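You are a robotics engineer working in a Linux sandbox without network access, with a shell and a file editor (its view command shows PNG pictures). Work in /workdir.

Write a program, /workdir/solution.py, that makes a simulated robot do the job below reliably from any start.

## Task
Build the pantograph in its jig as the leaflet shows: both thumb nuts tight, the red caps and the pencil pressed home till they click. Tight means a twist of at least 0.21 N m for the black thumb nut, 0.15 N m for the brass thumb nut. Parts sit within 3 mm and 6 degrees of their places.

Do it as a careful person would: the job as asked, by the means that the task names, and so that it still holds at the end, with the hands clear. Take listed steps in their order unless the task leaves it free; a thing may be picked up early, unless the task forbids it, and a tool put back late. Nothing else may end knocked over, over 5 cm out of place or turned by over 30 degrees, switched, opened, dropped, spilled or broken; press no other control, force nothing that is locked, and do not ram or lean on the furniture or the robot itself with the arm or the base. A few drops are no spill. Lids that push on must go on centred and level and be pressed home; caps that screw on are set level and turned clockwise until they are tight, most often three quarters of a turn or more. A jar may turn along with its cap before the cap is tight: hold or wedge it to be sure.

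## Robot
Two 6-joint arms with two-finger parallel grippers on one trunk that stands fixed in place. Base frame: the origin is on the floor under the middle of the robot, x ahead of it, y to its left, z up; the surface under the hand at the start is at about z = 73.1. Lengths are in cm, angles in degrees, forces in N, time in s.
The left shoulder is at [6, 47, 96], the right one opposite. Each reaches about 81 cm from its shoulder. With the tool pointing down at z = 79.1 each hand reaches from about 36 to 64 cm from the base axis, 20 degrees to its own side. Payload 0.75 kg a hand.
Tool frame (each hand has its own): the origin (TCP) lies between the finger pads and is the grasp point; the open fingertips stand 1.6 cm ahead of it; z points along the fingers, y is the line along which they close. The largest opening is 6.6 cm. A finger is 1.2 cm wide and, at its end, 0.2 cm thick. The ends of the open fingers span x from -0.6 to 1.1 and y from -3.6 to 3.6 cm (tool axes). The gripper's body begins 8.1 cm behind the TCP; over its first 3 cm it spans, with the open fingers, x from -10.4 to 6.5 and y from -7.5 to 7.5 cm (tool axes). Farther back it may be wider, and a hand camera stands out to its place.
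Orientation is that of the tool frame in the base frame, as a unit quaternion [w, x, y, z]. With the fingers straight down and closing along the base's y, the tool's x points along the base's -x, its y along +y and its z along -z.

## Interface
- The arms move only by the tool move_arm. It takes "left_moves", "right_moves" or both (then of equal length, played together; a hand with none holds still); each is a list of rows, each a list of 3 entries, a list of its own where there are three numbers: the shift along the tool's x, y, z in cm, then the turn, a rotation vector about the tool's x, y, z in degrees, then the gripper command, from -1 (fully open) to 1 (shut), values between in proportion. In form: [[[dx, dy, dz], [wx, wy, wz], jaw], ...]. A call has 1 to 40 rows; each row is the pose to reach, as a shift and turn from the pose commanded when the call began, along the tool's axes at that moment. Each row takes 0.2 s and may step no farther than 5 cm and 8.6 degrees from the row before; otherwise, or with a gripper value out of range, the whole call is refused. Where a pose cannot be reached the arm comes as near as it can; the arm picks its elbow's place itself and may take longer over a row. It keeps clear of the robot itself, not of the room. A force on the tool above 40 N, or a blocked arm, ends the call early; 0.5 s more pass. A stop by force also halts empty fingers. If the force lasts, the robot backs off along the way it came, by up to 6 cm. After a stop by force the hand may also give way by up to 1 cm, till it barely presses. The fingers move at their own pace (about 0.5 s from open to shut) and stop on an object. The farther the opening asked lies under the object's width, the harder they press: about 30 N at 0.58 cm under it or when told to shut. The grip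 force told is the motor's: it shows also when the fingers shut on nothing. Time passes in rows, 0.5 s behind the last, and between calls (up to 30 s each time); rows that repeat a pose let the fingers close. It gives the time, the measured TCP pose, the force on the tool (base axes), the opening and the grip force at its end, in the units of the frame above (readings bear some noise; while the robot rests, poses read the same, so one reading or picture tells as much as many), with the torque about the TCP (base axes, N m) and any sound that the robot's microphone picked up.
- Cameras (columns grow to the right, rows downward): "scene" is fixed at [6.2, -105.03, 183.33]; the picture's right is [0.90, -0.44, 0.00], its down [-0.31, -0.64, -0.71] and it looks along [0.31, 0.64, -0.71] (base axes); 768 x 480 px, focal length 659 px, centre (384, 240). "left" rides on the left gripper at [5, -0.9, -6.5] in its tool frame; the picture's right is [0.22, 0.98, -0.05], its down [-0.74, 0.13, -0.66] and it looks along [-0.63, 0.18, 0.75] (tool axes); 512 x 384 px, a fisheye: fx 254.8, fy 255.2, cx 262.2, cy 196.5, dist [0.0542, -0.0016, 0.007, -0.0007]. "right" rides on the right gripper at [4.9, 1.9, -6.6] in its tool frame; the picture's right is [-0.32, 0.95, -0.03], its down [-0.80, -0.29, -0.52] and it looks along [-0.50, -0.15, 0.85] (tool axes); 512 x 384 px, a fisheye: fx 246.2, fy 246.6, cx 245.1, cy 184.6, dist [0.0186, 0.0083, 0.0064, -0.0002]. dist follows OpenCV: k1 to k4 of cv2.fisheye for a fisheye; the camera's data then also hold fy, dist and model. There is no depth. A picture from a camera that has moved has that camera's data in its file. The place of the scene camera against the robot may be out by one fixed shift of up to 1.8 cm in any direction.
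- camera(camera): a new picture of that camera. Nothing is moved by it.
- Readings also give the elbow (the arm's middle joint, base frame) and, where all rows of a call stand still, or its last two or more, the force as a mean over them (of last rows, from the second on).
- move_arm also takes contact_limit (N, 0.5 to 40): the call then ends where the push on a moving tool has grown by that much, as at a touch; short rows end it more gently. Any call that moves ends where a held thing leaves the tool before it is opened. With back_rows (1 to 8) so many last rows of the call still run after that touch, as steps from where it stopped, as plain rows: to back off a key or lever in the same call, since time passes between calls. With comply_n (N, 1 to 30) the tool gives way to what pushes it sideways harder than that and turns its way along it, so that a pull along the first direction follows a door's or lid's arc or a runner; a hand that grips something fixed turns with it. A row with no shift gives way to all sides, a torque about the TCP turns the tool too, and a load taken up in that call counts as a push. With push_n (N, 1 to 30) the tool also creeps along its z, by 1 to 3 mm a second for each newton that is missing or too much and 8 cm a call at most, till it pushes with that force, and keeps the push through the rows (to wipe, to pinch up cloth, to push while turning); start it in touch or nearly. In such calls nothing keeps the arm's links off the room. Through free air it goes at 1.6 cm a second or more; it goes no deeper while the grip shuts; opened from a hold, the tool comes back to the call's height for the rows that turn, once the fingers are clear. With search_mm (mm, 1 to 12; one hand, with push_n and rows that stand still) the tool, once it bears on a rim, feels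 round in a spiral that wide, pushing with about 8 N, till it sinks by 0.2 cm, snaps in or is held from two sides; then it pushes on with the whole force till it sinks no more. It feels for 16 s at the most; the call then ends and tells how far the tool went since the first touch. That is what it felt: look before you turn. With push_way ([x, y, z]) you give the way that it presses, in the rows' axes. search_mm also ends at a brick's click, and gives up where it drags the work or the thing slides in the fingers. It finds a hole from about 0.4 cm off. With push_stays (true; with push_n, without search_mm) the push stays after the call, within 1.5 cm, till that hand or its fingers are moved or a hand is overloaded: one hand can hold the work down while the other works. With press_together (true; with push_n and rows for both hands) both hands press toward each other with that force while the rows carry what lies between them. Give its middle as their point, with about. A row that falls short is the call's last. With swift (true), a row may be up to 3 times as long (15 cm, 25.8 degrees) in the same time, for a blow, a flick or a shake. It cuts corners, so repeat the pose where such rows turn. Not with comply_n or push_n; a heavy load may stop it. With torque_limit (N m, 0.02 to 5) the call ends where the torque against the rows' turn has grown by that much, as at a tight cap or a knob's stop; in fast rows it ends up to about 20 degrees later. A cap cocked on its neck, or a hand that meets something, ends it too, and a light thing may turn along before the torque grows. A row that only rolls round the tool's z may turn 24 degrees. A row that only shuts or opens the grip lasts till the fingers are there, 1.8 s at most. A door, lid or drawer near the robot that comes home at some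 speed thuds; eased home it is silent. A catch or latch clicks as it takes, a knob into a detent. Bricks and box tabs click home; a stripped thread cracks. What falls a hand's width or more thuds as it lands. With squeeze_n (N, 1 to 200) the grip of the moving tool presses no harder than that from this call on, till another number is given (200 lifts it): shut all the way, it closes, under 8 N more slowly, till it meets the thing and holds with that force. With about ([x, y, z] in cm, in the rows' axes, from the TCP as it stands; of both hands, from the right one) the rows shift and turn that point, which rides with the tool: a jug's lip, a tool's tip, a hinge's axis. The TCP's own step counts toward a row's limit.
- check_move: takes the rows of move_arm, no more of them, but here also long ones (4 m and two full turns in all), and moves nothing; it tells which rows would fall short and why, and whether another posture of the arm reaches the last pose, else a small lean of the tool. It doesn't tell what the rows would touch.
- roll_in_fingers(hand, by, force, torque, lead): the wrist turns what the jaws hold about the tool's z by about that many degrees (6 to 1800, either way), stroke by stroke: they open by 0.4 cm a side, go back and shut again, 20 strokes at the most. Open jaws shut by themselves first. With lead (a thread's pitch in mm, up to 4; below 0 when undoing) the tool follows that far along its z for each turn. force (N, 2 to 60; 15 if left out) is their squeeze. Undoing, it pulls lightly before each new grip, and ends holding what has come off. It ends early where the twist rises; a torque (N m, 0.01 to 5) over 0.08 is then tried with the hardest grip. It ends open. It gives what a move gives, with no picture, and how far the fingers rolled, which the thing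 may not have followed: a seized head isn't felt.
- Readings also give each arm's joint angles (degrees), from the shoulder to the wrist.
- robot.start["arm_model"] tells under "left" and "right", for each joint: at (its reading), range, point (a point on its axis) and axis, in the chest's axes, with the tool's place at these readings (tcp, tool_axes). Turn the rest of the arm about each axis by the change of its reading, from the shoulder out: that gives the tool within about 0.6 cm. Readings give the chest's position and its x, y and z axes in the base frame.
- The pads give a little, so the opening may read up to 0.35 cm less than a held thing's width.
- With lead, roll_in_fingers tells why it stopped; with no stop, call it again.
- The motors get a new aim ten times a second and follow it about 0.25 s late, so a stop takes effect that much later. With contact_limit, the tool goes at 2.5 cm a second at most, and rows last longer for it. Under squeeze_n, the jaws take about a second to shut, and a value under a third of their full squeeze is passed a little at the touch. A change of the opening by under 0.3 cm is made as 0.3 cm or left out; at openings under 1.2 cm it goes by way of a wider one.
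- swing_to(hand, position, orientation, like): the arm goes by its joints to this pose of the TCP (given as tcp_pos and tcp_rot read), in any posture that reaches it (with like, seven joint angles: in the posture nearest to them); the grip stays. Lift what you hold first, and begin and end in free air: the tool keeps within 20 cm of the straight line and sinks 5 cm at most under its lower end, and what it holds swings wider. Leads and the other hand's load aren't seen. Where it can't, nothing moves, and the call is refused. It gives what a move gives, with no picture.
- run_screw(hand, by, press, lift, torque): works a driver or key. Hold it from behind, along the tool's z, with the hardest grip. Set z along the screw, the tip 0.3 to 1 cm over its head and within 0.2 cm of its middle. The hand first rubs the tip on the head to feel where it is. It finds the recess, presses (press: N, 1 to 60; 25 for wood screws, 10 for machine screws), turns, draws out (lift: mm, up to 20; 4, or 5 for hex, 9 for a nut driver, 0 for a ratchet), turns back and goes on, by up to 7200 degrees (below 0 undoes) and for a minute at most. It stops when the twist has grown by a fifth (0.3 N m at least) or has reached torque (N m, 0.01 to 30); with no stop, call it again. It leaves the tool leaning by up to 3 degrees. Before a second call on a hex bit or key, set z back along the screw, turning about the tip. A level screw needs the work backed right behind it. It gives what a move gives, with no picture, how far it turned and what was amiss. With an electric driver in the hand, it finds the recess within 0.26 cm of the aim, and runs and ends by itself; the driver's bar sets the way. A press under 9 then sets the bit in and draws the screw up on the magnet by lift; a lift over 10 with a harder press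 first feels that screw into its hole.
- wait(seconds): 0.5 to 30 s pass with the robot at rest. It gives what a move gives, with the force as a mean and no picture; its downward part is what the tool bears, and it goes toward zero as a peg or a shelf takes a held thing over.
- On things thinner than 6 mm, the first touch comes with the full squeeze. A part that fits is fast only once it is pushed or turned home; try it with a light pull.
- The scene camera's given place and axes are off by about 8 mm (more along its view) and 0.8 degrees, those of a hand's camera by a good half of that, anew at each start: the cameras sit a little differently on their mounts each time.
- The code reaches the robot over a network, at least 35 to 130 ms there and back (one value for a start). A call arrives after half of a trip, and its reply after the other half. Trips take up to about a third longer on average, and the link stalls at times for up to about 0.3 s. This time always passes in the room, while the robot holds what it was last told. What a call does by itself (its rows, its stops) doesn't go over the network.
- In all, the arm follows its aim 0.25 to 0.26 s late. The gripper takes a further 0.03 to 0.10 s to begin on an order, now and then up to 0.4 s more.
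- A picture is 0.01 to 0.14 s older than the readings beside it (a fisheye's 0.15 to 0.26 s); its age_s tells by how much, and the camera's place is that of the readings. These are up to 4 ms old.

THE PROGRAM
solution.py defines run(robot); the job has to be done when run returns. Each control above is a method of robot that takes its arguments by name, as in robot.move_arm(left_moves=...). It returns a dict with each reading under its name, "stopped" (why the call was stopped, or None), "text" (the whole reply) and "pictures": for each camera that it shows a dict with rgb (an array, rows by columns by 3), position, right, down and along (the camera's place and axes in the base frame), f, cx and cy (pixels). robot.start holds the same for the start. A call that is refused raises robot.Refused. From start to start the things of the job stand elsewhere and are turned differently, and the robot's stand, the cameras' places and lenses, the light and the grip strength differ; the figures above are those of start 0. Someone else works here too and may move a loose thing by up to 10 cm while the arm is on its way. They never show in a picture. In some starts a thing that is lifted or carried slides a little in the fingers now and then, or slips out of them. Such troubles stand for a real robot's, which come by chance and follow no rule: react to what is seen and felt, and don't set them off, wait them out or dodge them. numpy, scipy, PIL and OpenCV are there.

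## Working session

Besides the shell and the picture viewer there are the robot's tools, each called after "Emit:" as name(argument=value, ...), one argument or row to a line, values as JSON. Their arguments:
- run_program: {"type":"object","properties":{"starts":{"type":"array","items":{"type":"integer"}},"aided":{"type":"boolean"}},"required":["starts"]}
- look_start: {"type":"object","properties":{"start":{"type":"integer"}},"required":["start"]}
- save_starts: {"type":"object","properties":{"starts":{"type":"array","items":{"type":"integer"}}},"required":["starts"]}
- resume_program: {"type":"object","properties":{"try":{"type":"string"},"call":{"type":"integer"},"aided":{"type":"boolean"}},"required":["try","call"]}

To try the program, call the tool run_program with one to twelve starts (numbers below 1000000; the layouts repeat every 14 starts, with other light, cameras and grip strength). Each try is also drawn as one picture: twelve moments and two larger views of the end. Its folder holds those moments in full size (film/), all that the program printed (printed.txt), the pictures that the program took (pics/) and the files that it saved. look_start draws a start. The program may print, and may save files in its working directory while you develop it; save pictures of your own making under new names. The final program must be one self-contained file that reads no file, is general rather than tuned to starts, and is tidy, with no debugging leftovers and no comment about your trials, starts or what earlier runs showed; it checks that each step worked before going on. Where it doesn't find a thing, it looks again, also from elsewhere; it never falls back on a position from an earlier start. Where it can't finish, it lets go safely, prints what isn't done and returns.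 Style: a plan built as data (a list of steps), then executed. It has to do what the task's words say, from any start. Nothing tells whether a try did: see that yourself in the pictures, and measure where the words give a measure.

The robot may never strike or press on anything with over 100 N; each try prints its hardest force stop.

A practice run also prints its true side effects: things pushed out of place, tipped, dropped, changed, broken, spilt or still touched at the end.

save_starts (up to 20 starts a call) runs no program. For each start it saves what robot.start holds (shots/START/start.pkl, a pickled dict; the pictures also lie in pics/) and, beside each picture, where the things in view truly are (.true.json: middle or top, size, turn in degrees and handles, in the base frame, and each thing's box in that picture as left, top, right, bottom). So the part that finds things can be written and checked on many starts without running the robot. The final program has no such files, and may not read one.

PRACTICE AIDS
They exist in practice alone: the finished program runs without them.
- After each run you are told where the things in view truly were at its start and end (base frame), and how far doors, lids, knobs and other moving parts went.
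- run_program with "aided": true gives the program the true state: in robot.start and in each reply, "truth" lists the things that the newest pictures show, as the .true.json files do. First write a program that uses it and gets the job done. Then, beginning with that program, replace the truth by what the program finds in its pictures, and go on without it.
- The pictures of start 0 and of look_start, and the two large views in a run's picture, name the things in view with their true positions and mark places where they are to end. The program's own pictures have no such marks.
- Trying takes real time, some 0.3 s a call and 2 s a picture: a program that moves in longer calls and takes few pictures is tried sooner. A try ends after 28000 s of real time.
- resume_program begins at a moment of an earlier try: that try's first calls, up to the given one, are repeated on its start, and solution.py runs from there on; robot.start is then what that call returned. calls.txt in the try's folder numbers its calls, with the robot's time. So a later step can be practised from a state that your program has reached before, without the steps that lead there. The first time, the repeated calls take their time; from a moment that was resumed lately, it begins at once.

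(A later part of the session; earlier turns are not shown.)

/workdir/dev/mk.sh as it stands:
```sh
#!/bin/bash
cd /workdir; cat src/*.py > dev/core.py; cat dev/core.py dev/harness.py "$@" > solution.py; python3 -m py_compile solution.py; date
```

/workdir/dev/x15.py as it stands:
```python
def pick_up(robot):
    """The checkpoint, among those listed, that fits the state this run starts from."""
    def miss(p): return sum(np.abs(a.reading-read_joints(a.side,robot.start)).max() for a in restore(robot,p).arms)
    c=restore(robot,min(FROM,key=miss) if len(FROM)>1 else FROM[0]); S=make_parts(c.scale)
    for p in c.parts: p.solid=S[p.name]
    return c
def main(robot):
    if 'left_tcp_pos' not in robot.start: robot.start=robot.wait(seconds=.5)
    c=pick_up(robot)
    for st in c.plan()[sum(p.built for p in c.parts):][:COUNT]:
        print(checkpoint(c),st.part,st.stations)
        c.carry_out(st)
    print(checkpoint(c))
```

```bash
cd /workdir && cat src/00_head.py src/10_geometry.py src/40_arm.py
```

```text
"""Builds the pantograph in its jig.

The jig doubles as a calibration target: a few hand-camera pictures of it give
each arm's joint offsets and camera mount.  From then on every part is found,
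and followed in the fingers, by fitting the edges of a small solid model to the
pictures.  PLAN lists the leaflet's steps; each one is carried out and checked.

Lengths are in cm and joint angles in degrees; poses are 4 x 4 matrices.
"""
import itertools
from collections import namedtuple

import cv2
import numpy as np
from scipy.optimize import least_squares
from scipy.spatial import ConvexHull, cKDTree
from scipy.spatial.transform import Rotation


class Failed(Exception):
    """A step, or a part of one, did not work."""


# ---------------------------------------------------------------- geometry

X, Y, Z = np.eye(3)


def pose(place=(0, 0, 0), axes=np.eye(3)):
    place, axes = np.asarray(place, float), np.asarray(axes)
    T = np.zeros(np.broadcast_shapes(place.shape[:-1], axes.shape[:-2]) + (4, 4))
    T[..., :3, :3], T[..., :3, 3], T[..., 3, 3] = axes, place, 1
    return T


def turn(axis, degrees):
    """The pose(s) turned about coordinate axis 0, 1 or 2."""
    a = np.radians(degrees)
    T = np.broadcast_to(np.eye(4), np.shape(a) + (4, 4)).copy()
    i, j = (axis + 1) % 3, (axis + 2) % 3
    T[..., i, i] = T[..., j, j] = np.cos(a)
    T[..., j, i], T[..., i, j] = np.sin(a), -np.sin(a)
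    return T


def inv(T):
    R = np.swapaxes(T[..., :3, :3], -1, -2)
    return pose(-(R @ T[..., :3, 3:])[..., 0], R)


def apply(T, points):
    points = np.asarray(points, float)
    if points.ndim == 1:
        return T[..., :3, :3] @ points + T[..., :3, 3]
    return points @ np.swapaxes(T[..., :3, :3], -1, -2) + T[..., None, :3, 3]


def length(v):
    return np.linalg.norm(v, axis=-1)


def unit(v):
    return v / np.maximum(length(v), 1e-12)[..., None]


def nudge(T, step):
    """T shifted by step[:3] and turned about its own origin by step[3:] (radians)."""
    step = np.asarray(step, float)
    return pose(T[:3, 3] + step[:3], cv2.Rodrigues(step[3:])[0] @ T[:3, :3])


def about(axis):
    """The step that only turns."""
    return np.r_[0, 0, 0, axis]


def difference(A, B):
    """The step that nudges B to A."""
    spin = Rotation.from_matrix(A[:3, :3] @ B[:3, :3].T).as_rotvec()
    return np.r_[A[:3, 3] - B[:3, 3], spin]


def raised(T, by):
    return pose(np.multiply.outer(by, Z)) @ T


def bearing(v):
    return np.degrees(np.arctan2(v[..., 1], v[..., 0]))


def tilt(T):
    return np.degrees(np.arccos(np.clip(T[..., 2, 2], -1, 1)))


def wrap(angle, period=360):
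    return (angle + period / 2) % period - period / 2


# -------------------------------------------------------------- kinematics

SHOULDER = {"left": np.array([6, 47, 96.]), "right": np.array([6, -47, 96.])}
JOINT_SIGN = {"left": np.array([-1, 1, 1, -1, 1, -1.]), "right": np.ones(6)}
JOINT_AXIS = (2, 1, 1, 2, 1, 2)
LINKS = pose([(0, 0, 0), (6, 0, 30), (0, 0, 20), (0, 0, 10), (0, 0, 7), (0, 0, 12.96)])
UPPER_ARM, FOREARM, HAND = np.hypot(6, 30), 30., 19.96
CRANK = np.degrees(np.arctan2(6, 30))
LOWEST = np.array([-175, -85, 2, -175, -105, -175.])
HIGHEST = np.array([175, 70, 178, 175, 126, 175.])


def links(side, q):
    """The frames at the far ends of the six links; the last is the tool's."""
    T, frames = pose(SHOULDER[side]), []
    for j, axis in enumerate(JOINT_AXIS):
        T = T @ turn(axis, q[..., j]) @ LINKS[j]
        frames.append(T)
    return frames


def forward(side, q):
    return links(side, np.asarray(q, float))[-1]


def jacobian(side, q, point=None):
    """The step (see nudge) of a point that rides on the tool, per degree of each joint."""
    frames = links(side, q)
    point = frames[-1][:3, 3] if point is None else point
    axes = np.array([T[:3, axis] for T, axis in zip(frames, JOINT_AXIS)])
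    hubs = np.array([SHOULDER[side]] + [T[:3, 3] for T in frames[:-1]])
    return np.radians(np.c_[np.cross(axes, point - hubs), axes].T)


def inverse(side, T):
    """Joint angles for the tool pose(s), elbow up; NaN where the arm is too short."""
    wrist = T[..., :3, 3] - HAND * T[..., :3, 2] - SHOULDER[side]
    span = length(wrist)
    with np.errstate(invalid="ignore"):
        at_shoulder = np.arccos((UPPER_ARM**2 + span**2 - FOREARM**2) / (2 * UPPER_ARM * span))
        at_elbow = np.arccos((UPPER_ARM**2 + FOREARM**2 - span**2) / (2 * UPPER_ARM * FOREARM))
    q0 = bearing(wrist)
    q1 = np.degrees(np.arccos(wrist[..., 2] / span) - at_shoulder) - CRANK
    q2 = 180 - np.degrees(at_elbow) + CRANK
    rest = turn(1, -q1 - q2) @ turn(2, -q0) @ T
    q3 = wrap(bearing(rest[..., :3, 2]), 180)
    rest = turn(2, -q3) @ rest
    q4 = np.degrees(np.arctan2(rest[..., 0, 2], rest[..., 2, 2]))
    q5 = np.degrees(np.arctan2(rest[..., 1, 0], rest[..., 1, 1]))
    return np.stack([q0, q1, q2, q3, q4, q5], -1)


def rolled_over(q):
    """The joint angles that give the same pose with the wrist bent the other way."""
    return wrap(q * (1, 1, 1, 1, -1, 1) + (0, 0, 0, 180, 0, 180))


def read_joints(side, reply):
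    """The joint readings, made finer by the reading of the tool's pose."""
    q = np.delete(reply[side + "_joint angles"], 2) * JOINT_SIGN[side]
    axes = Rotation.from_quat(np.roll(reply[side + "_tcp_rot"], -1)).as_matrix()
    gap = difference(pose(reply[side + "_tcp_pos"], axes), forward(side, q))
    weight = np.repeat([1 / .008, 1 / .0006], 3)
    J = jacobian(side, q) * weight[:, None]
    return q + np.linalg.solve(J.T @ J + np.eye(6) / .03**2, J.T @ (gap * weight))


# -------------------------------------------------------------------- arms

OPEN, STRIDE = 6.6, 4.8                          # the widest opening and the longest row
SLOT = 1.3                                       # how much wider than a part the fingers open round it
PARKED = np.array([0, -25, 115, 0, 75, 0.])
DROOP = np.array([0, 0, .26, 0, .1, 0])          # reading less aim, in the middle of the friction
FRICTION = np.array([.11, 0, .5, .1, .3, .12])
STIFFNESS = np.array([.75, 3.1, 4.5, 1.36, 2, .18])    # N m per degree


def nodding(q):
    """The step that turns the tool in the arm's plane."""
    return about(turn(2, q[0])[:3, 1])


def solve(side, q, T, grip=np.eye(4), give=None):
    """Joint angles near q that bring `grip`, a frame on the tool, as near as can be to T.

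    With `give`, a unit step, the shoulder keeps still, and the tool strays that way to make up for it.
    """
    start, q = q, np.array(q, float)
    weight, drag = np.diag([1, 1, 1, 6, 6, 6.]), np.array([.003, .003, .003, .015, .003, .003])**2
    if give is not None:
        weight -= .867 * weight @ np.outer(give, give)
        drag[1] = 900
    for _ in range(8):
        now = forward(side, q) @ grip
        J, gap = weight @ jacobian(side, q, now[:3, 3]), weight @ difference(T, now)
        step = np.linalg.solve(J.T @ J + np.diag(drag + .004 * length(gap[:3])),
                               J.T @ gap + drag * (start - q))
        q += step
        if np.abs(step).max() < .01:
            break
    return q


class Arm:
    """One arm.  Joint angles are the true ones, that is, readings plus calibrated offsets."""

    def __init__(self, robot, side):
        self.robot, self.side = robot, side
        self.offsets = np.zeros(6)
        self.base = np.eye(4)            # from the arm's own frame to the common one
        self.sag = {-1: 3.4, 1: .3}      # the shoulder's lag when it lifts and when it lowers
        self.trim = np.zeros(6)
        self.opening, self.stride = OPEN, STRIDE
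        self.held, self.grip = None, np.eye(4)
        self.heard = ""
        self.note(robot.start)
        self.aim, self.adrift = self.reading, True
        picture = robot.start["pictures"][side]
        axes = Rotation.from_matrix(np.array([picture[k] for k in ("right", "down", "along")]).T)
        self.mount = inv(self.tool) @ pose(picture["position"], axes.as_matrix())
        self.white = None

    def note(self, reply):
        self.reply, self.reading = reply, read_joints(self.side, reply)
        self.width, self.force = reply[self.side + "_grip_width"], np.array(reply[self.side + "_force"])
        self.heard += "".join(line for line in reply["text"].splitlines() if line.startswith("heard"))
        if self.held:
            self.held.T = self.tool @ self.grip

    @property
    def q(self):
        return self.reading + self.offsets

    @property
    def tool(self):
        return self.tool_at(self.q)

    @property
    def twist(self):
        """The torque with which the hand turns clockwise about its own axis."""
        return -np.dot(self.reply[self.side + "_ft_torque"], forward(self.side, self.reading)[:3, 2])

    def tool_at(self, q):
        return self.base @ forward(self.side, q)

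    def joints_for(self, T):
        return inverse(self.side, inv(self.base) @ T)

    def near(self, q, T, **how):
        return solve(self.side, q, inv(self.base) @ T, **how)

    def outward(self, T):
        """Level axes with x from the shoulder towards T."""
        return turn(2, bearing(T[:3, 3] - SHOULDER[self.side]))[:3, :3]

    def reaches(self, q):
        readings = q - self.offsets
        return ((readings > LOWEST + 3) & (readings < HIGHEST - (3, 0, 3, 3, 3, 3))).all(-1)

    def bodies(self, q, width):
        """The solids of the arm's far end, fingers first, with their poses at the joint angles."""
        frames = links(self.side, q)
        tool = self.base @ frames[5]
        jaws = [pose(sign * Y * width / 2, np.diag([1, sign, 1])) for sign in (1, -1)]
        return [(FINGER, tool @ jaw) for jaw in jaws] + [(PALM, tool), (LOWER_ARM, self.base @ frames[3])]

    def shift(self, q, by):
        """Joint angles from q on that move the tool along a straight line."""
        T, path, count = self.tool_at(q), [q], int(np.ceil(length(by) / 2))
        for k in range(count):
            path.append(self.near(path[-1], pose(by * ((k + 1) / count)**1.3) @ T))
        return path

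    def load(self, q):
        """The weight's moment about the shoulder; about 1 at the jig."""
        frames = links(self.side, q)
        out = [length(frames[k][..., :2, 3] - SHOULDER[self.side][:2]) for k in (1, 3, 5)]
        return np.maximum(.3, (.45 * out[0] + .41 * out[1] + .14 * out[2]) / 43.5)

    def swing(self, aim):
        """Aims at joint readings outright, which also tells exactly what the command is."""
        T = forward(self.side, aim)
        self.note(self.robot.swing_to(
            hand=self.side, position=T[:3, 3].tolist(),
            orientation=np.roll(Rotation.from_matrix(T[:3, :3]).as_quat(), 1).tolist(),
            like=np.insert(aim * JOINT_SIGN[self.side], 2, 0).tolist()))
        self.aim, self.adrift = aim, False

    def play(self, aims, **options):
        """Sends joint aims as rows; returns False if the robot stopped the call."""
        rows, aims, width = [self.aim], list(np.clip(aims, LOWEST, HIGHEST - .05)), self.width
        while aims:
            step = difference(forward(self.side, aims[0]), forward(self.side, rows[-1]))
            count = int(max(length(step[:3]), 34 * length(step[3:])) / self.stride) + 1
            if count > 1:
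                aims[:1] = np.linspace(rows[-1], aims[0], count + 1)[1:]
            else:
                rows.append(aims.pop(0))
        for first in range(1, len(rows), 40):
            batch = np.array(rows[first:first + 40])
            steps = inv(forward(self.side, self.aim)) @ forward(self.side, batch)
            spins = Rotation.from_matrix(steps[:, :3, :3]).as_rotvec(degrees=True)
            jaw = float(np.clip(1 - 2 * self.opening / OPEN, -1, 1))
            moves = [[step[:3, 3].tolist(), spin.tolist(), jaw] for step, spin in zip(steps, spins)]
            self.note(self.robot.move_arm(**{self.side + "_moves": moves}, **options))
            self.aim = batch[-1]
            self.adrift |= "out of reach" in self.reply["text"]
            if self.reply["stopped"] or "measured one" in self.reply["text"]:
                self.aim, self.adrift = self.reading, True
                if self.held and "left the tool" in self.reply["text"]:
                    part, self.held = self.held, None
                    part.astray = True
                    self.fingers(width + SLOT)
                    raise Failed(f"the {part.name} slipped from the fingers")
                return False
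        return True

    def follow(self, path, rest=0, learn=True, **options):
        """Moves along joint angles, one to a row, aiming past them by the joints' friction."""
        path = np.array([self.q, *path])
        moves = np.diff(path, axis=0)
        ways, way = [], np.zeros(6)
        for move in [moves[0], *moves]:
            way = np.clip(way + move / (.3 * FRICTION + .02), -1, 1)
            ways.append(way)
        ways, load = np.array(ways), self.load(path)
        lag = DROOP - FRICTION * ways
        lag[:, 1] = load * np.interp(ways[:, 1], (-1, 1), (self.sag[-1], self.sag[1]))
        aims = path - self.offsets - lag + self.trim
        if abs(aims[0, 1] - self.aim[1]) < .5 or len(path) == 2:
            aims = aims[1:]
        done = self.play([*aims] + [aims[-1]] * rest, **options)
        if done and learn and abs(way[1]) == 1 and abs(path[-1, 1] - path[max(0, len(path) - 5), 1]) > 1:
            sag = (self.reading[1] - self.aim[1]) / load[-1]
            self.sag[way[1]] += np.clip(.3 * (sag - self.sag[way[1]]), -.3, .3)
        return done

    def glide(self, q, rest=0):
        self.trim[:] = 0
        return self.follow(between(self.q, q), rest)

    def creep(self, T, grip, pace=.4, give=None):
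        """Takes `grip` straight to T while its friction holds the shoulder; returns the aimed angles."""
        start, path = self.tool @ grip, [self.q]
        give = nodding(self.q) if give is None else give
        gap = difference(T, start)
        count = int(max(length(gap[:3]), 4 * length(gap[3:])) / pace) + 1
        for k in range(count):
            path.append(self.near(path[-1], nudge(start, gap * (k + 1) / count), grip=grip, give=give))
        self.follow(path[1:])
        return path[-1]

    def settle(self, T, grip, across, upright=.12, tries=6, points=np.zeros((1, 3)), give=None):
        """Creeps through free air till the points of `grip` are that near to their places."""
        for _ in range(tries):
            miss = self.creep(T, grip, give=give) - self.q
            self.trim += np.clip(.35 * miss, -.15, .15) * (1, 0, 1, 1, 1, 1)
            gaps = apply(self.tool @ grip, points) - apply(T, points)
            if length(gaps[:, :2]).max() < across and abs(gaps[:, 2].mean()) < upright:
                return True
        return False

    def bear(self, path, down, outs=0, **options):
        """Presses `grip`, which is in touch, down with about that force (and outwards with `outs`) along a path."""
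        T = forward(self.side, path[0]) @ self.grip
        forces = np.outer(outs, self.outward(T)[:, 0]) - down * Z
        torques = forces @ np.degrees(jacobian(self.side, path[0], T[:3, 3])[:3]) / 100
        lag = DROOP - FRICTION * (0, 0, 1, 0, 0, 0)
        lag[1] = self.load(path[0]) * (.65 * self.sag[1] + .35 * self.sag[-1])
        return self.play(path - self.offsets - lag + self.trim + torques / STIFFNESS, **options)

    def ease(self):
        """Stops bearing down."""
        if not self.adrift:
            self.follow([self.q], rest=1)

    def withdraw(self):
        self.creep(raised(self.tool, 2.5), np.eye(4))

    def arc(self, T, grip, pace):
        """Joint angles that turn `grip` about the vertical through T, as far as a still shoulder allows."""
        heading, path, leans = bearing((self.tool @ grip)[:3, 0]), [self.q], [90]
        while True:
            q = self.near(path[-1], pose(T[:3, 3]) @ turn(2, heading + pace * len(path)), grip=grip,
                          give=self.hinge(path[-1], grip))
            leans.append(tilt(self.tool_at(q) @ grip))
            if abs(q[5]) > max(166, abs(path[-1][5])) or leans[-1] > max(4, leans[-2]):
                return path[1:] or path
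            path.append(q)

    def hinge(self, q, grip):
        """How the tool gives as it turns `grip`; a leaning tool rocks on its pads."""
        return about(forward(self.side, q)[:3, 1]) if tilt(grip) < 177 else nodding(q)

    def fingers(self, opening, **options):
        self.opening = min(opening, OPEN)
        self.play([self.aim] * 2, **options)


def between(a, b):
    """Joint angles from after a up to b, in steps that make an easy pace."""
    span = np.abs(b - a)
    count = int(max(span[:3].max() / 3, span[3:5].max() / 6, span[5] / 7.5)) + 1
    return np.linspace(a, b, count + 1)[1:]
```

```bash
cd /workdir && cat src/60_cell.py
```

```text
# --------------------------------------------------- moving about, and finding

KIT = {"right": ["red cap"] * 3 + ["pencil stand", "pencil", "brass thumb nut", "tracer stand", "tracer pin",
                                   "black thumb nut", "anchor block"] + ["pivot pin"] * 3,
       "left": ["pencil bar", "anchor bar", "short bar", "short bar"]}
AMPLE = 3.                               # clearances are not told apart beyond this
DETOURS = [(0, 0), (2.5, 0), (5, 0), (2.5, 7), (8, 0), (6, 7), (2.5, 15), (12, 0), (9, 15), (17, 0),
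           (5, 25), (13, 25), (24, 10)]      # how far a way rises, and how far it is drawn in


def resting(across, yaw, height=.04, tip=.01):
    """The slack of a thing that lies on a level top."""
    return np.diag([across, across, height, tip, tip, yaw])


class Cell(Rig):
    """All that is known about the things on the table, and how to get round among them."""

    def __init__(self, robot):
        super().__init__(robot)
        self.parts, self.stands, self.walls, self.trays = [], [], [], {}
        self.random = np.random.default_rng(0)

    def things(self, *skip):
        """What stands on the table at a known place."""
        every = [self.jig, *self.trays.values(), *self.stands, *self.parts]
        return [thing for thing in every if thing.T is not None and thing not in skip]

    def around(self, thing):
        """What might hide a part of the thing."""
        return [other for other in self.things(thing) if other not in self.trays.values()
                and length(other.middle - thing.middle) < other.solid.radius + thing.solid.radius + 5]

    def ground(self, spots):
        """The points of the table, the trays, the jig's plate or the linkage at the given x and y."""
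        spots = np.c_[spots[:, :2], np.full(len(spots), self.table + .1)]
        level = np.full(len(spots), self.table)
        slabs = [(slab, 0) for slab in (self.jig, *self.trays.values())]
        slabs += [(bar, BAR * self.scale) for bar in self.parts if bar.built and bar.name.endswith("bar")]
        for slab, top in slabs:
            planes = slab.solid.planes[0]
            under = apply(inv(slab.T), spots) * (1, 1, 0) + (top - .1) * Z
            on = (under @ planes[:, :3].T + planes[:, 3]).max(1) < 0
            level[on] = np.maximum(level[on], slab.T[2, 3] + top)
        return np.c_[spots[:, :2], level]

    # ---- keeping clear

    def gaps(self, bodies, things, floor=0.):
        """For each pose of the (solid, poses) bodies, their distance from the table and the things."""
        gaps = np.full(len(bodies[0][1]), AMPLE)
        clouds = [apply(thing.T, thing.solid.cloud) for thing in things]
        for solid, poses in bodies:
            corners = apply(poses, solid.corners)
            low, high = corners.min(1) - AMPLE, corners.max(1) + AMPLE
            gaps = np.minimum(gaps, corners[..., 2].min(1) - self.table - floor)
            for thing, cloud in zip(things, clouds):
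                near = np.flatnonzero((gaps > 0) & ((low < cloud.max(0)) & (high > cloud.min(0))).all(1))
                for i in np.array_split(near, len(near) // 200 + 1) if len(near) else ():
                    first = thing.solid.distance(apply(inv(thing.T), corners[i])).min(1)
                    close = cloud[((cloud > low[i].min(0)) & (cloud < high[i].max(0))).all(1)]
                    second = solid.distance(apply(inv(poses[i]), close)).min(1, initial=AMPLE)
                    gaps[i] = np.minimum(gaps[i], np.minimum(first, second))
        return gaps

    def clearance(self, arm, q, things, floor=0.):
        """How far the arm and its load keep from the things at each row of joint angles."""
        bodies = arm.bodies(q, max(arm.width, arm.opening))
        if arm.held:
            bodies.append((arm.held.solid, arm.tool_at(q) @ arm.grip))
        return self.gaps(bodies, things, floor)

    def obstacles(self, arm):
        return self.things(arm.held) + self.walls + self.limbs(self.other(arm))

    def way_to(self, arm, q):
        """Joint angles that go up, across as low and far out as is clear, and down to q; with their clearance."""
        ends, ways = np.array([arm.q, q]), []
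        heights = arm.tool_at(ends)[:, 2, 3]
        for rise, back in DETOURS:
            up, down = (arm.shift(end, Z * max(heights.min() + rise - z, least))
                        for end, z, least in zip(ends, heights, (0, 1.5)))
            for leg in up, down:
                out = (arm.tool_at(leg[-1])[:3, 3] - SHOULDER[arm.side]) * (1, 1, 0)
                leg += arm.shift(leg[-1], -unit(out) * np.clip(length(out) - 38, 0, back))[1:]
            path = np.array([*up, *between(up[-1], down[-1]), *down[-2::-1]])
            spots = arm.tool_at(path)[:, :2, 3]
            aloft = (length(spots - spots[0]) > .6) & (length(spots - spots[-1]) > .6)
            across = np.zeros(len(path), bool)
            across[len(up) - 1:len(path) - len(down) + 1] = aloft.any() or np.abs(q - arm.q).max() > 12
            gap = min(self.clearance(arm, path[aloft | across], self.things(arm.held)).min(initial=AMPLE),
                      self.clearance(arm, path[across], self.walls).min(initial=AMPLE),
                      self.clearance(arm, path[1:], self.limbs(self.other(arm)), -np.inf).min())
            ways.append((gap, path[1:]))
            if gap > 2:
                break
        return max(ways, key=lambda way: way[0])

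    def travel(self, arm, q, rest=1, first=False):
        """Goes to q by a clear way; if this arm comes `first`, the other makes room for it."""
        if arm.adrift:
            arm.follow(arm.shift(arm.q, 4 * Z)[1:])
            arm.swing(arm.aim)
        gap, path = self.way_to(arm, q)
        if gap < 2 and first and not self.other(arm).held:
            self.park(self.other(arm))
            gap, path = self.way_to(arm, q)
        if gap < .8:
            raise Failed(f"the {arm.side} arm finds no clear way")
        arm.trim[:] = 0
        if not arm.follow(path, rest):
            raise Failed(f"the {arm.side} arm was stopped on its way")

    def parked(self, arm):
        return np.abs(arm.q - PARKED)[:3].max() < 6

    def park(self, arm):
        if not self.parked(arm):
            self.travel(arm, PARKED, rest=0)

    # ---- looking

    def viewpoint(self, arm, points, distance, views=(), floor=0., skip=()):
        """A clear posture that shows the points, from elsewhere than the given views and not too flatly."""
        target = points.mean(0)
        q = self.facing(arm, target, *self.random.uniform(
            (distance, -80, -25, -100), (distance + 12, 80, 70, 100), (1500, 4)).T)
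        q = q[arm.reaches(q) & (q[:, 4] > 8) & (q[:, 2] > 28) & (np.abs(q[:, 5]) < 120)]
        tools = arm.tool_at(q)
        eyes = (tools @ arm.mount)[:, :3, 3]
        worth = distance / length(eyes - target) - np.abs(q - arm.q).max(1) / 600
        worth -= np.maximum(0, np.ptp(points[:, :2], axis=0).max()**.5 / 8 - unit(eyes - target)[:, 2]) * 2
        if views:
            taken = unit(np.array([view.T[:3, 3] for view in views]) - target)
            worth += length(np.cross(unit(eyes - target)[:, None], taken)).min(1)
        lowest = np.minimum(apply(tools, PALM.corners)[..., 2].min(1), tools[:, 2, 3] - 2)
        order = [i for i in np.argsort(-worth) if lowest[i] > self.table + floor]
        blockers = [thing for thing in self.things(*skip) + self.limbs(self.other(arm))
                    if length(thing.middle - target) < thing.solid.radius + 12]
        sway = [Thing("limb", limb.solid, raised(limb.T, by)) for limb in self.limbs(self.other(arm)) for by in (-3, 4)]
        best, most = None, -np.inf
        for first in range(0, len(order), 40):
            batch = np.array(order[first:first + 40])
            if worth[batch[0]] < most + .25:
                break
            for i in batch[self.clearance(arm, q[batch], self.obstacles(arm) + sway) > 2.6]:
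                fingers = [Thing("limb", *body) for body in arm.bodies(q[i], arm.opening)[:2]]
                hidden = np.any([thing.hides(eyes[i], points) for thing in blockers + fingers], 0).mean()
                if worth[i] - 1.5 * hidden > most and self.way_to(arm, q[i])[0] > 1.5:
                    best, most = q[i], worth[i] - 1.5 * hidden
        if best is None:
            raise Failed(f"the {arm.side} hand finds no place to look from")
        return best

    def look(self, arm, points, distance, count, views=(), **how):
        """The given views and so many new ones."""
        views = list(views)
        for _ in range(count):
            self.travel(arm, self.viewpoint(arm, points, distance, views, **how), rest=2)
            views.append(self.picture(arm))
        return views

    def confirm(self, views, thing, least=.55):
        """Fits the thing within its slack; if the views don't bear that out, leaves it as it was."""
        before, others, solid = thing.T, self.around(thing), thing.solid
        for last in (False, False, True):
            for view in views:
                view.T = view.reckoned
            fit(views, [thing], others, [grope(views, thing, others)])
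            if last or not thing.name.endswith("bar") or thing.match < .25:
                break
            # A bar's long edges fit anywhere along it, so its holes and ends are sought by themselves.
            slid = thing.T @ pose(np.outer(np.r_[0:8:.1, -8:0:.1], X))
            scores = edge_score(views, solid, slid, 0, within=.85 * self.scale) + colour_score(views, solid, slid)
            if scores.max() < scores[0] + .08:
                break
            thing.T = slid[scores.argmax()]
        if thing.match > least and thing.seen > 12:
            return True
        thing.T = before
        return False

    def find_tray(self, views, side):
        """Outlines the blue tray that the views show, with the rails that run across it."""
        grid = np.stack(np.meshgrid(np.arange(20, 100, .25), np.arange(-80, 80, .25)), -1)
        spots = np.c_[grid.reshape(-1, 2), np.full(grid.size // 2, self.table + BOARD * self.scale)]
        blue, count = 0, 1e-6
        for view in views:
            at, shown = view.index(view.project(spots))
            blue, count = blue + shown * (likeness(view.tint[at], COLOURS["board"]) > .4), count + shown
        blue = (blue / count > .5) & (self.jig.solid.distance(apply(inv(self.jig.T), spots)) > .5)
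        blue &= (spots[:, 1] > self.jig.T[1, 3]) == (side == "left")
        mask = cv2.morphologyEx(np.uint8(blue).reshape(grid.shape[:2]), cv2.MORPH_OPEN, np.ones((4, 4)))
        _, labels = cv2.connectedComponents(cv2.dilate(mask, np.ones((15, 15))))
        sizes = np.bincount(labels[mask > 0], minlength=1)
        if sizes.max() < 500:
            return None
        inside = grid[(labels == sizes.argmax()) & (mask > 0)]
        middle, (long, wide), angle = cv2.minAreaRect(np.float32(inside))
        if long < wide:
            long, wide, angle = wide, long, angle + 90
        T = pose((*middle, spots[0, 2])) @ turn(2, angle)
        pieces = [("board", box(long / 2, wide / 2, (-BOARD * self.scale, 0)))]
        filled, stops = np.histogram((inside - middle) @ T[:2, 0], np.arange(1.5 - long / 2, long / 2 - 1.5, .3))
        if side == "left":
            ends = stops[np.flatnonzero(np.diff(np.r_[0, filled < .3 * np.median(filled), 0]))]
            pieces += [("tube", box(span, wide / 2, (0, (RAIL - BOARD) * self.scale)))
                       for span in ends.reshape(-1, 2)]
        self.trays[side] = Thing("tray", Solid(pieces), T)
        return self.trays[side]

    def candidates(self, views, solid, stances, centre, reach, count):
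        """The poses round the centre at which the views show most of the solid's colours and edges."""
        step = .3 if solid.radius < 6 else .6
        offsets = np.stack(np.meshgrid(*[np.arange(-reach, reach, step)] * 2), -1).reshape(-1, 2)
        spots = self.ground(centre[:2] + offsets[length(offsets) < reach])
        tints, found = np.unique(solid.inner_tints, axis=0)[:, None], []
        for view in views:
            view.dull(self.ground(view.on_level(self.table + .3))[:, 2] == self.table, "table")
        for stance in stances:
            cores, shows = spots + apply(stance, solid.balance)[2] * Z, 0
            for view in views:
                at, shown = view.index(view.project(cores))
                shows = shows + likeness(view.tint[at], tints).max(0) * view.odd[at] * shown
            for part in set(self.things()) & set(self.parts):
                shows *= part.solid.distance(apply(inv(part.T), cores)) > .15
            likely = np.argsort(-shows)[:min(2000, 60 + (shows > .3 * shows.max()).sum())]
            for heading in solid.headings(stance, min(20, 45 / solid.radius)):
                poses = pose(spots[likely]) @ heading
                found.append((colour_score(views, solid, poses), poses))
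        enough = .6 * max(scores.max() for scores, _ in found)
        for scores, poses in found:
            tiles = np.where(scores > enough, np.floor(poses[:, :2, 3] / 6) @ (1, 100), np.nan)
            for tile in np.unique(tiles[scores > enough]):
                scores[tiles == tile] += 2.5 * edge_score(views, solid, poses[tiles == tile], 1)
        scores, poses = map(np.concatenate, zip(*found))
        marks, chosen = apply(poses, np.array([solid.middle, solid.middle + Z])), []
        for _ in range(count):
            k = scores.argmax()
            chosen.append(poses[k])
            scores[length(marks - marks[k]).max(1) < max(.8, solid.radius / 6)] = 0
        return chosen

    def search(self, views, thing, centre, reach, misses, upright=False):
        """Seeks a thing round the centre, the less choosy the more often it was missed; returns whether it is found."""
        solid, thing.T, thing.sought = thing.solid, None, centre
        stances = [pose(POINTED.get(thing.name, 0) * self.scale * Z)] + solid.stances[1:] * (not upright)
        if thing.name.endswith("bar"):
            stances = pose(np.outer([RAIL - BOARD] + [0, DECK + BAR] * (not upright), self.scale * Z))
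        if thing.name == "pencil" and misses:
            stances += [turn(1, lean) @ pose(-solid.high * Z * (lean > 90)) for lean in (35, 50, 65, 115, 130)]
        best, most = None, .6 if thing in self.stands or thing.name in POINTED else .72 - .045 * misses
        for T in self.candidates(views, solid, stances, centre, reach, 3 + 2 * len(stances)):
            for spin in (0, 180) if thing.name == "pencil bar" else (0,):
                trial = Thing(thing.name, solid, T @ turn(2, spin))
                trial.slack = resting(.25, .5 / solid.radius, .08, .04 if thing.name == "pencil" else .01)
                if thing.name.endswith("bar"):
                    trial.slack[2:5] *= 1 if upright else 3
                    if self.confirm(views, trial, .25):
                        trial.slack /= 2
                if self.confirm(views, trial, .35) and not self.clashes(trial):
                    worth = trial.match + .3 * colour_score(views, solid, trial.T)
                    if thing.name == "pencil bar":
                        sleeve = self.detail(views, trial, lambda p: p[:, 2] > 1)[2].mean()
                        if sleeve < .45 and not upright:
                            sleeve, trial.T = .45, trial.T @ pose(BAR * self.scale * Z) @ turn(0, 180)
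                        worth += sleeve - .55
                    if worth > most:
                        best, most = trial, worth
            if most > 1.05:
                break
        if best:
            thing.T, thing.match = best.T, best.match
            if thing.name == "anchor bar" and self.bore(views, thing, 1) > self.bore(views, thing, -1):
                thing.T = thing.T @ turn(2, 180)
            if thing.name == "red cap":
                thing.T = max(thing.T, thing.T @ pose(solid.high * Z) @ turn(0, 180),
                              key=lambda T: self.hollow(views, T))
        thing.astray = not best
        return bool(best)

    def clashes(self, thing):
        """Whether the thing would take up the room of a known part."""
        inside = apply(thing.T, thing.solid.inner)
        return any((part.solid.distance(apply(inv(part.T), inside)) < 0).mean() > .25
                   for part in self.parts if part.T is not None)

    def hollow(self, views, T):
        """What speaks for a dark hole in the underside of a cap at T, or, below zero, against it."""
        evidence = 0
        for view in views:
            at, shown = view.index(view.project(lathe((.15, 0), (.55, 0), sides=8) * self.scale, T))
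            middle, rim = view.image[at][:, 0].reshape(2, -1) + 4
            facing = -T[:3, 2] @ unit((view.T - T)[:3, 3])
            evidence += shown.all() * max(facing - .25, 0) * (np.log(np.median(rim) / middle.min()) - .12)
        return evidence

    def bore(self, views, bar, end):
        """The radius that the views show for the hole at one end of a long bar."""
        middle = (end * PITCH * self.scale, 0)
        points, offsets, weights = self.detail(views, bar, lambda p: length(p[:, :2] - middle) < .6)
        return np.average(np.append(length(points[:, :2] - middle) - offsets, .4 * self.scale),
                          weights=np.append(weights, .1))

    def detail(self, views, thing, chosen):
        """The chosen edge points of the thing, with how far outside them the views' edges lie, and how surely."""
        found = [(np.zeros((1, 3)), [0], [0])]
        for view in views:
            edges = view.edges(thing.solid, thing.T, spacing=1)
            edges = Edges(*(column[chosen(edges.points)] for column in edges))
            if len(edges.points):
                offset, weight = view.offsets(view.project(edges.points, thing.T), edges, 1.3)
                pixel = length(apply(thing.T, edges.points) - view.T[:3, 3]) / view.focal[0]
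                found.append((edges.points, offset * pixel, weight))
        return [np.concatenate(column) for column in zip(*found)]

    def fence(self):
        """Walls off the robot's platform, and the leaflet's room behind the jig up to the trays."""
        apex = apply(self.jig.T, np.append(STATIONS["apex"], -PLATE) * self.scale)
        wings = []
        for side, sign in (("left", 1), ("right", -1)):
            width = 22
            if side in self.trays:
                tray = apply(self.trays[side].T, self.trays[side].solid.cloud) - apex
                width = (sign * tray[tray[:, 0] > 6, 1]).min(initial=38) - 1
            wings.append(np.array([(x, y, z) for y in (0, sign * width) for z in (0, 29)
                                   for x in (3.4 - abs(y) / 9 + z / 4, 26)]))
        self.walls = [Thing("platform", PLATFORM, np.eye(4)),
                      Thing("leaflet", Solid([("white", wing) for wing in wings]), pose(apex))]

    def survey(self):
        """Finds the two trays and everything on them."""
        solids = make_parts(self.scale)
        self.fence()
        for arm in self.arms:
            sought = [Thing(name, solids[name], None) for name in KIT[arm.side]]
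            for thing in sought:
                (self.stands if thing.name.endswith("stand") else self.parts).append(thing)
            for k, (x, y) in enumerate(((54, 38), (42, 46), (62, 32))):
                centre = np.array([x, y * np.sign(SHOULDER[arm.side][1]), self.table])
                self.travel(arm, self.facing(arm, centre, 40, 0, 15, 0), rest=2)
                views = [self.picture(arm)]
                for corner in (0, 0), (.5, .4), (-.5, .4), (-.5, -.4), (.5, -.4), None:
                    tray = self.find_tray(views, arm.side)
                    if tray:
                        self.fence()
                        centre = tray.T[:3, 3]
                    if tray and corner:
                        spot = apply(tray.T, np.append(tray.solid.high[:2] * corner, 2))
                        views = self.look(arm, spot[None], 24, 1, views, floor=13)
                if arm.side in self.trays and all([self.search(views, thing, centre, 19 + 4 * k, k, k == 0)
                                                   for thing in sought if thing.T is None]):
                    break
            self.park(arm)
```

```bash
cd /workdir && cat dev/harness.py dev/x9.py dev/from.sh dev/ed.py && ls runs/058_start2 && grep -n "TROUBLE\|^[0-9]" runs/058_start2/trace.txt | cut -c1-170 | tail -20 && grep -n "TROUBLE\|^[0-9]" runs/058_start19/trace.txt | cut -c1-170 | tail -12
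```

```text
# ---- development harness (not part of the final program)
import pickle, time, sys, traceback, os
np.set_printoptions(precision=2,suppress=True,linewidth=200)
class Tap:
    """Logs every call and reply."""
    def __init__(s,robot): s._r=robot; s.Refused=robot.Refused; s.start=robot.start; s.log=[('start',{},dict(robot.start))]; s.truth={}
    def __getstate__(s): return {}
    def __setstate__(s,d): pass
    def __getattr__(s,name):
        if name.startswith('_'): raise AttributeError(name)
        def call(**k):
            try: r=getattr(s._r,name)(**k)
            except s.Refused as e: s.log.append((name,k,str(e))); print('   REFUSED',name,e); raise
            s.log.append((name,k,dict(r)))
            if r.get('truth') is not None: s.truth=r['truth']
            if name!='camera':
                extra=[l for l in r['text'].split('\n') if not l.startswith(('left_','right_','clock','chest','stops so far','stopped in')) and 'joints allow' not in l]
                if extra or r['stopped']: print('   [%d] %s:'%(len(s.log)-1,name),r['stopped'],extra)
            return r
        return call
job=run
def run(robot):
    import types; sys.modules.setdefault(__name__,types.ModuleType(__name__)).__dict__.update(globals())
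    tap=Tap(robot); t=time.process_time()
    try: main(tap)
    except Exception as e: builtins.print('CRASH',repr(e),[(f.name,f.lineno) for f in traceback.extract_tb(e.__traceback__)][2:])
    finally:
        print('cpu',round(time.process_time()-t),'calls',len(tap.log)-1)
        if getattr(robot,'replay',False) is not True: pickle.dump(tap.log,open('log.pkl','wb')); pickle.dump(SNAPS,open('snaps.pkl','wb'))
def checkpoint(c,name=None):
    n=len(c.robot.log)-1+getattr(c,'call0',0)
    pickle.dump((n,c),open(name or 'cell_%04d.pkl'%n,'wb')); return n
class Unp(pickle.Unpickler):
    def find_class(s,m,n): return globals()[n] if n in globals() and not m.startswith(('numpy','scipy','builtins')) else super().find_class(m,n)
def restore(robot,path):
    n,c=Unp(open('/workdir/runs/'+path,'rb')).load(); c.call0=n; c.robot=robot
    for a in c.arms: a.robot=robot; a.__dict__.setdefault('stride',4.8)
    for p in c.parts: p.__dict__.setdefault('fast',False)
    return c
SNAPS=[]
def snap(c,views,thing,tag=''):
    """Keeps small crops of the views with their camera data."""
    n=len(c.robot.log)-1+getattr(c,'call0',0)
    SNAPS.append(dict(n=n,tag=tag,name=thing.name,T=thing.T,match=thing.match,scale=c.scale,jig=c.jig.T,views=[(np.uint8(np.clip(v.image+.5,0,255)),v.free,v.T,v.focal,v.centre,v.bend,v.white) for v in views]))
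_confirm=Cell.confirm
def confirm(c,views,thing,*a,**k):
    ok=_confirm(c,views,thing,*a,**k)
    if thing in c.parts: snap(c,views,thing,sys._getframe(1).f_code.co_name+('' if ok else ' NO'))
    return ok
Cell.confirm=confirm
_balance=View.balance
def balance(v,white): v.white=white; _balance(v,white)
View.balance=balance
import builtins
_out=open('trace.txt','w',buffering=1)
def print(*a,**k):
    s=' '.join(map(str,a)); builtins.print('  '*s.startswith(' ')+' '.join(s.split()).replace('[ ','[').replace(' ]',']'),file=_out)
    if 'TROUBLE' in s or s.startswith(('Stopped','The pant','Clearing')): builtins.print(s)

def tell(c,name,G):
    """True offset and tilt of a part near G, in aided runs."""
    if not globals().get('TELL') or not c.robot.start.get('truth') and not c.robot.truth: return ''
    for cam in ('scene','left','right'):
        c.robot.camera(camera=cam)
        for t in c.robot.truth:
            if t['name']==name and length(np.array(t['centre'])-G[:3,3])<10:
                return 'TRUE %s %d'%(np.array(t['centre'])-G[:3,3],t['tilt'])
main=job
#!/bin/bash
# [X=script] from.sh COUNT 027_start13:417 ...
cd /workdir; n=$1; shift; (echo "COUNT=$n"; echo "FROM=["; for a in "$@"; do printf "'%s/cell_%04d.pkl'," ${a%:*} ${a#*:}; done; echo "]") > tmp/from.py; dev/mk.sh dev/x15.py $X tmp/from.py
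"""Tiny editing helpers."""
import re
def sub(f,a,b,n=1):
    p='/workdir/'+f; s=open(p).read(); assert a in s,(f,a[:60]); assert n!=1 or s.count(a)==1,('many',f,a[:60]); open(p,'w').write(s.replace(a,b))
def put(f,text):
    """Replace the def/class of the same name and indentation."""
    text=text.strip('\n'); m=re.match(r'( *)(def|class) (\w+)',text); p='/workdir/'+f; s=open(p).read()
    a=re.search(r'^%s%s %s\b'%m.groups(),s,re.M); assert a,(f,m.group(3))
    b=re.search(r'\n+(?= {0,%d}[^ \n])|\n*\Z'%len(m.group(1)),s[a.start():])
    open(p,'w').write(s[:a.start()]+text+s[a.start()+b.start():])
calls.txt
cell_0076.pkl
cell_0112.pkl
cell_0140.pkl
cell_0202.pkl
cell_0235.pkl
cell_0254.pkl
film
film.png
log.pkl
pics
printed.txt
snaps.pkl
solution.py
trace.txt
2:76 anchor block ['anchor']
11:112 tracer pin ['tracer']
20:140 pivot pin ['apex']
39:202 pivot pin ['left']
48:235 pivot pin ['right']
56:254 anchor bar ['anchor', 'apex']
59:  TROUBLE ['anchor', 'apex'] the anchor bar cannot reach its place as it is held
62:  TROUBLE ['anchor', 'apex'] the anchor bar slipped from the fingers
63:  TROUBLE ['anchor', 'apex'] no grasp takes the anchor bar to its place
64:  TROUBLE ['anchor', 'apex'] no grasp takes the anchor bar to its place
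65:  TROUBLE ['anchor', 'apex'] no grasp takes the anchor bar to its place
66:  TROUBLE ['anchor', 'apex'] no grasp takes the anchor bar to its place
67:  TROUBLE ['anchor', 'apex'] no grasp takes the anchor bar to its place
68:  TROUBLE ['anchor', 'apex'] no grasp takes the anchor bar to its place
55:237 anchor bar ['anchor', 'apex']
65:261 short bar ['tracer', 'right']
75:286 short bar ['tracer', 'left']
85:317 pencil bar ['apex', 'pencil']
88:  TROUBLE ['apex', 'pencil'] the pencil bar slipped from the fingers
89:  TROUBLE ['apex', 'pencil'] the pencil bar is nowhere to be seen
90:  TROUBLE ['apex', 'pencil'] no grasp takes the pencil bar to its place
91:  TROUBLE ['apex', 'pencil'] no grasp takes the pencil bar to its place
92:  TROUBLE ['apex', 'pencil'] no grasp takes the pencil bar to its place
93:  TROUBLE ['apex', 'pencil'] no grasp takes the pencil bar to its place
94:  TROUBLE ['apex', 'pencil'] no grasp takes the pencil bar to its place
95:  TROUBLE ['apex', 'pencil'] no grasp takes the pencil bar to its place
```

```bash
cd /workdir && sed -n '/^class Solid/,$p' src/20_solids.py | sed -n '/def headings/,$p'
```

```text
    def headings(self, stance, step):
        """The stance, turned about the vertical in all ways that differ."""
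        period = 360 / self.symmetry if abs(stance[2, 2]) > .999 else 360
        return turn(2, np.arange(0, 1 if period < 20 else period, step)) @ stance


def bar(colour, half, holes, offsets):
    ends = [lathe((.985, 0), (.985, BAR), at=(x, 0), sides=18) for x in (-half, half)]
    rims = [(colour, ring(radius, BAR, (x, 0))) for x, radius in holes]
    holds = [Hold((x, 0, BAR / 2), 1.97, (0, 180), {depth: cost + x * x / 6})
             for x in offsets for depth, cost in ((.55, 0), (.12, 1.5), (-.12, 3))]
    return [(colour, np.vstack(ends))], rims, 2 if half < PITCH else 1, holds


def nut(colour, radius, hub, bore):
    return ([(colour, lathe((radius, .48), (radius, 1.56))), (colour, lathe((hub, 0), (hub, .48)))],
            [(colour, ring(bore, 1.56)), (colour, ring(bore, 0)[::-1])],
            ROUND, [axial(1.02, 2 * radius, {.55: 0, .25: 1.5})])


def axial(z, width, depths, bearings=(0,)):
    return Hold((0, 0, z), width, bearings, depths)


# The parts that stand upright only in their stands, and how high they sit in them.
POINTED = {"pencil": .48, "tracer pin": .05}


def make_parts(scale):
    """The parts, each with its origin under its middle as it stands upright."""
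    inner = [(x, .355) for x in (-PITCH / 3, 0, PITCH / 3)]
    plank, rims, _, holds = bar("pale wood", PITCH, inner + [(-PITCH, .355)], range(-6, 10, 3))
    shapes = {
        "anchor block": ([("grey", box(2.275, 1.66, (0, 1.4))),
                          ("steel", lathe((.355, 1.4), (.355, 2.92), (.25, 3.04)))], [], 2,
                         [axial(2.5, .71, {.65: 9, .3: 10}, range(0, 180, 30)),
                          axial(1.3, 3.32, {.45: 0}), axial(1.3, 4.55, {.45: .5}, (90,))]),
        "tracer pin": ([("brass", box(.69, .69, (.66, 1.4))), ("black", lathe((.05, 0), (.26, .66))),
                        ("brass", lathe((.22, 1.4), (.22, 2.6))),
                        ("brass", lathe((.295, 2.6), (.295, 3.43), (.23, 3.51)))], [], 4,
                       [axial(2.7, .58, {.9: 0, .4: 1.5}, range(0, 90, 15))]),
        "pivot pin": ([("white", lathe((.72, 0), (.72, 1.36))),
                       ("white", lathe((.3, 1.36), (.3, 3.48), (.15, 3.675)))], [], ROUND,
                      [axial(2.6, .6, {.9: 0, .4: 1.5}), axial(3.2, .6, {.4: 2.5, .2: 5})]),
        "anchor bar": bar("pale wood", PITCH, inner + [(-PITCH, .45), (PITCH, .355)], range(-6, 7, 3)),
        "short bar": bar("red wood", PITCH / 2, [(-PITCH / 2, .365), (PITCH / 2, .365)], (-3, 0, 3)),
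        "pencil bar": (plank + [("brass", lathe((.78, BAR), (.78, 2.07), at=(PITCH, 0)))],
                       rims + [("brass", ring(.415, 2.07, (PITCH, 0)))], 1, holds),
        "red cap": ([("red", lathe((.82, 0), (.82, 1.32), (.63, 1.49)))], [("red", ring(.33, 0)[::-1])],
                    ROUND, [axial(.95, 1.64, {.6: 0}), axial(.7, 1.64, {.4: 1}),
                            axial(1.15, 1.64, {.2: 3, 0: 7, -.2: 12})]),
        "brass thumb nut": nut("brass", 1.27, .6, .315),
        "black thumb nut": nut("black", 1.62, .75, .415),
        "pencil": ([("green", lathe((.365, 1.), (.365, 8.77))), ("green", lathe((.66, 4.1), (.66, 5.55))),
                    ("pale wood", lathe((.04, 0), (.36, 1.)))], [], ROUND,
                   [axial(7., .73, {.9: 0}), axial(7.8, .73, {.6: 3}), axial(4.9, 1.32, {.35: 2})]),
        "pencil stand": ([("tube", lathe((.76, 0), (.76, 4.6)))], [], ROUND, []),
        "tracer stand": ([("wood", box(1.395, 1.395, (0, 1.17)))], [], 4, []),
    }
    return {name: Part(*shape, scale) for name, shape in shapes.items()}
```

```bash
cd /workdir && sed -n '/^class Part/,/def headings/p' src/20_solids.py; cat dev/x15.py; cat dev/sn.py; cat dev/x27.py; sed -n 56,63p runs/058_start2/trace.txt | cut -c1-200
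```

```text
class Part(Solid):
    """A solid that is handled: its symmetry about z, the ways it can lie, and its grasps."""

    def __init__(self, pieces, holes, symmetry, holds, scale):
        super().__init__(pieces, holes, scale)
        self.symmetry, self.spins = symmetry, turn(2, np.arange(symmetry) * 360 / symmetry)
        self.stances = self.find_stances()
        self.rank[self.lengthy] *= 3     # a bar's ends and holes tell more than its long sides
        if holds:
            self.find_grasps(holds, scale)

    def find_grasps(self, holds, scale):
        """Tool poses in the part's frame at which the shut fingers touch it only where they should."""
        point, width, angle, depth, pitch, cost = map(np.array, zip(*(
            (hold.point, hold.width * scale, angle, depth, pitch, cost) for hold in holds
            for angle in hold.bearings for depth, cost in hold.depths.items() for pitch in PITCHES)))
        grasps = (pose(point * scale) @ turn(2, angle) @ turn(1, 180 - pitch)
                  @ pose(np.outer(depth * scale, Z) - FINGERTIP))
        finger = grasps @ pose(np.outer(width / 2 + .15, Y))
        fits = FINGER.distance(apply(inv(finger), self.cloud)).min(1) > .1
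        fits &= self.distance(apply(finger, FINGER.corners)).min(1) > .1
        fits &= PALM.distance(apply(inv(grasps), self.cloud)).min(1) > 2
        self.grasps, self.widths, self.costs = grasps[fits], width[fits], cost[fits]

    def find_stances(self):
        """Its poses at rest on the level z = 0, the upright one first."""
        downs, stances = [-Z], [np.eye(4)]
        planes = np.unique(ConvexHull(self.corners).equations.round(4), axis=0)
        for down, level in zip(planes[:, :3], planes[:, 3]):
            height = -(down @ self.balance + level)
            face = self.corners[self.corners @ down + level > -.005]
            stands = (planes @ np.append(self.balance + height * down, 1)).max() < .002
            known = (apply(self.spins, down) @ np.array(downs).T).max() > .98
            if stands and not known and length(np.ptp(face, axis=0)) > .6 * height:
                T = turn(1, np.degrees(np.arccos(-down[2]))) @ turn(2, -bearing(down))
                stances.append(pose(-apply(T, self.middle) * (1, 1, 0) - level * Z) @ T)
                downs.append(down)
        return stances

    def headings(self, stance, step):
def pick_up(robot):
    """The checkpoint, among those listed, that fits the state this run starts from."""
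    def miss(p): return sum(np.abs(a.reading-read_joints(a.side,robot.start)).max() for a in restore(robot,p).arms)
    c=restore(robot,min(FROM,key=miss) if len(FROM)>1 else FROM[0]); S=make_parts(c.scale)
    for p in c.parts: p.solid=S[p.name]
    return c
def main(robot):
    if 'left_tcp_pos' not in robot.start: robot.start=robot.wait(seconds=.5)
    c=pick_up(robot)
    for st in c.plan()[sum(p.built for p in c.parts):][:COUNT]:
        print(checkpoint(c),st.part,st.stations)
        c.carry_out(st)
    print(checkpoint(c))
"""sn.py run [name] : list snaps; sn.py run i j k .. : draw them"""
from logs import *
def mkview(t):
    im,free,T,f,cn,b,w=t; v=View(dict(f=f[0],fy=f[1],cx=cn[0],cy=cn[1],dist=b[:-1][::-1],rgb=im),T); v.image=np.float32(im); v.free=free; v.balance(w); return v
def snaps(run): return pickle.load(open(glob.glob('/workdir/runs/'+run+'*')[0]+'/snaps.pkl','rb'))
if __name__=='__main__':
    S=snaps(sys.argv[1]); a=sys.argv[2:]
    if not a or not a[0].isdigit():
        print(' | '.join('%d n%d %s %s %.2f'%(i,s['n'],s['tag'],'' if a else s['name'],s['match']) for i,s in enumerate(S) if not a or a[0]==s['name']))
    else:
        import os
        k=int(os.environ.get('K',3)); W=int(os.environ.get('W',400)); ims=[]
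        for i in map(int,a):
            s=S[i]; so=make_parts(s['scale'])[s['name']]
            for t in s['views'][-int(os.environ.get('N',2)):]:
                v=mkview(t); im=canvas(v,float(os.environ.get('G',.8)),k)
                if not os.environ.get('RAW'): draw(im,v,so,s['T'],k=k)
                ims.append(crop(im,v.project(np.array(eval(os.environ['AT']),float) if 'AT' in os.environ else so.middle,s['T'])*k,W))
        montage(ims,int(os.environ.get('C',4)),'/workdir/tmp/m.png')
def main(robot):
    global HIGHS,BIAS
    if 'left_tcp_pos' not in robot.start: robot.start=robot.wait(seconds=.5)
    c=pick_up(robot); c.carry_out(PLAN[8]); print(checkpoint(c))
    st=PLAN[9]; place=c.place_of(st); cap=c.spare('red cap',place)
    try: c.slip_on(st,cap,place); print('APEX',c.sits(cap,raised(place,.2)))
    except Failed as e: print('APEX',e); c.recover()
    cap.built=True
    st=PLAN[11]; place=c.place_of(st); so=cap.solid
    tips=apply(so.grasps,FINGERTIP); lean=180-tilt(so.grasps)
    so.costs=np.where((so.costs==3)&(lean>54)&(lean<66),0,30.)
    for k,(h,b) in enumerate([(2.4,0)]*3+[(1.4,0)]*2+[(2.4,.08)]*4+[(2.4,.14)]*3):
        HIGHS,BIAS=[h],b*turn(2,90*k)[:3,0]; cap=c.spare('red cap',place)
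        try: c.slip_on(st,cap,place); print('RES',h,b,c.sits(cap,raised(place,.2)))
        except Failed as e: print('RES',e); c.recover()
254 anchor bar ['anchor', 'apex']
  picked left w 1.75/1.86 m 0.90 lean 44 [-2.51 0. -0.04] [-2.47 -0. -0.08]
  grip [-0.55 0.04 0.62 0.12 -10.74 -0.1] m 0.75 [-36.7 46. 100.3 0.8 -30.8 173.2] 0
  TROUBLE ['anchor', 'apex'] the anchor bar cannot reach its place as it is held
  picked right w 1.78/1.86 m 0.90 lean 0 [0.03 0. 0.33] [-0. -0. 0.4]
  [291] move_arm: stopped in row 9 (right hand): the held thing left the tool; the commanded pose is now the measured one ['heard: thud']
  TROUBLE ['anchor', 'apex'] the anchor bar slipped from the fingers
  TROUBLE ['anchor', 'apex'] no grasp takes the anchor bar to its place
```

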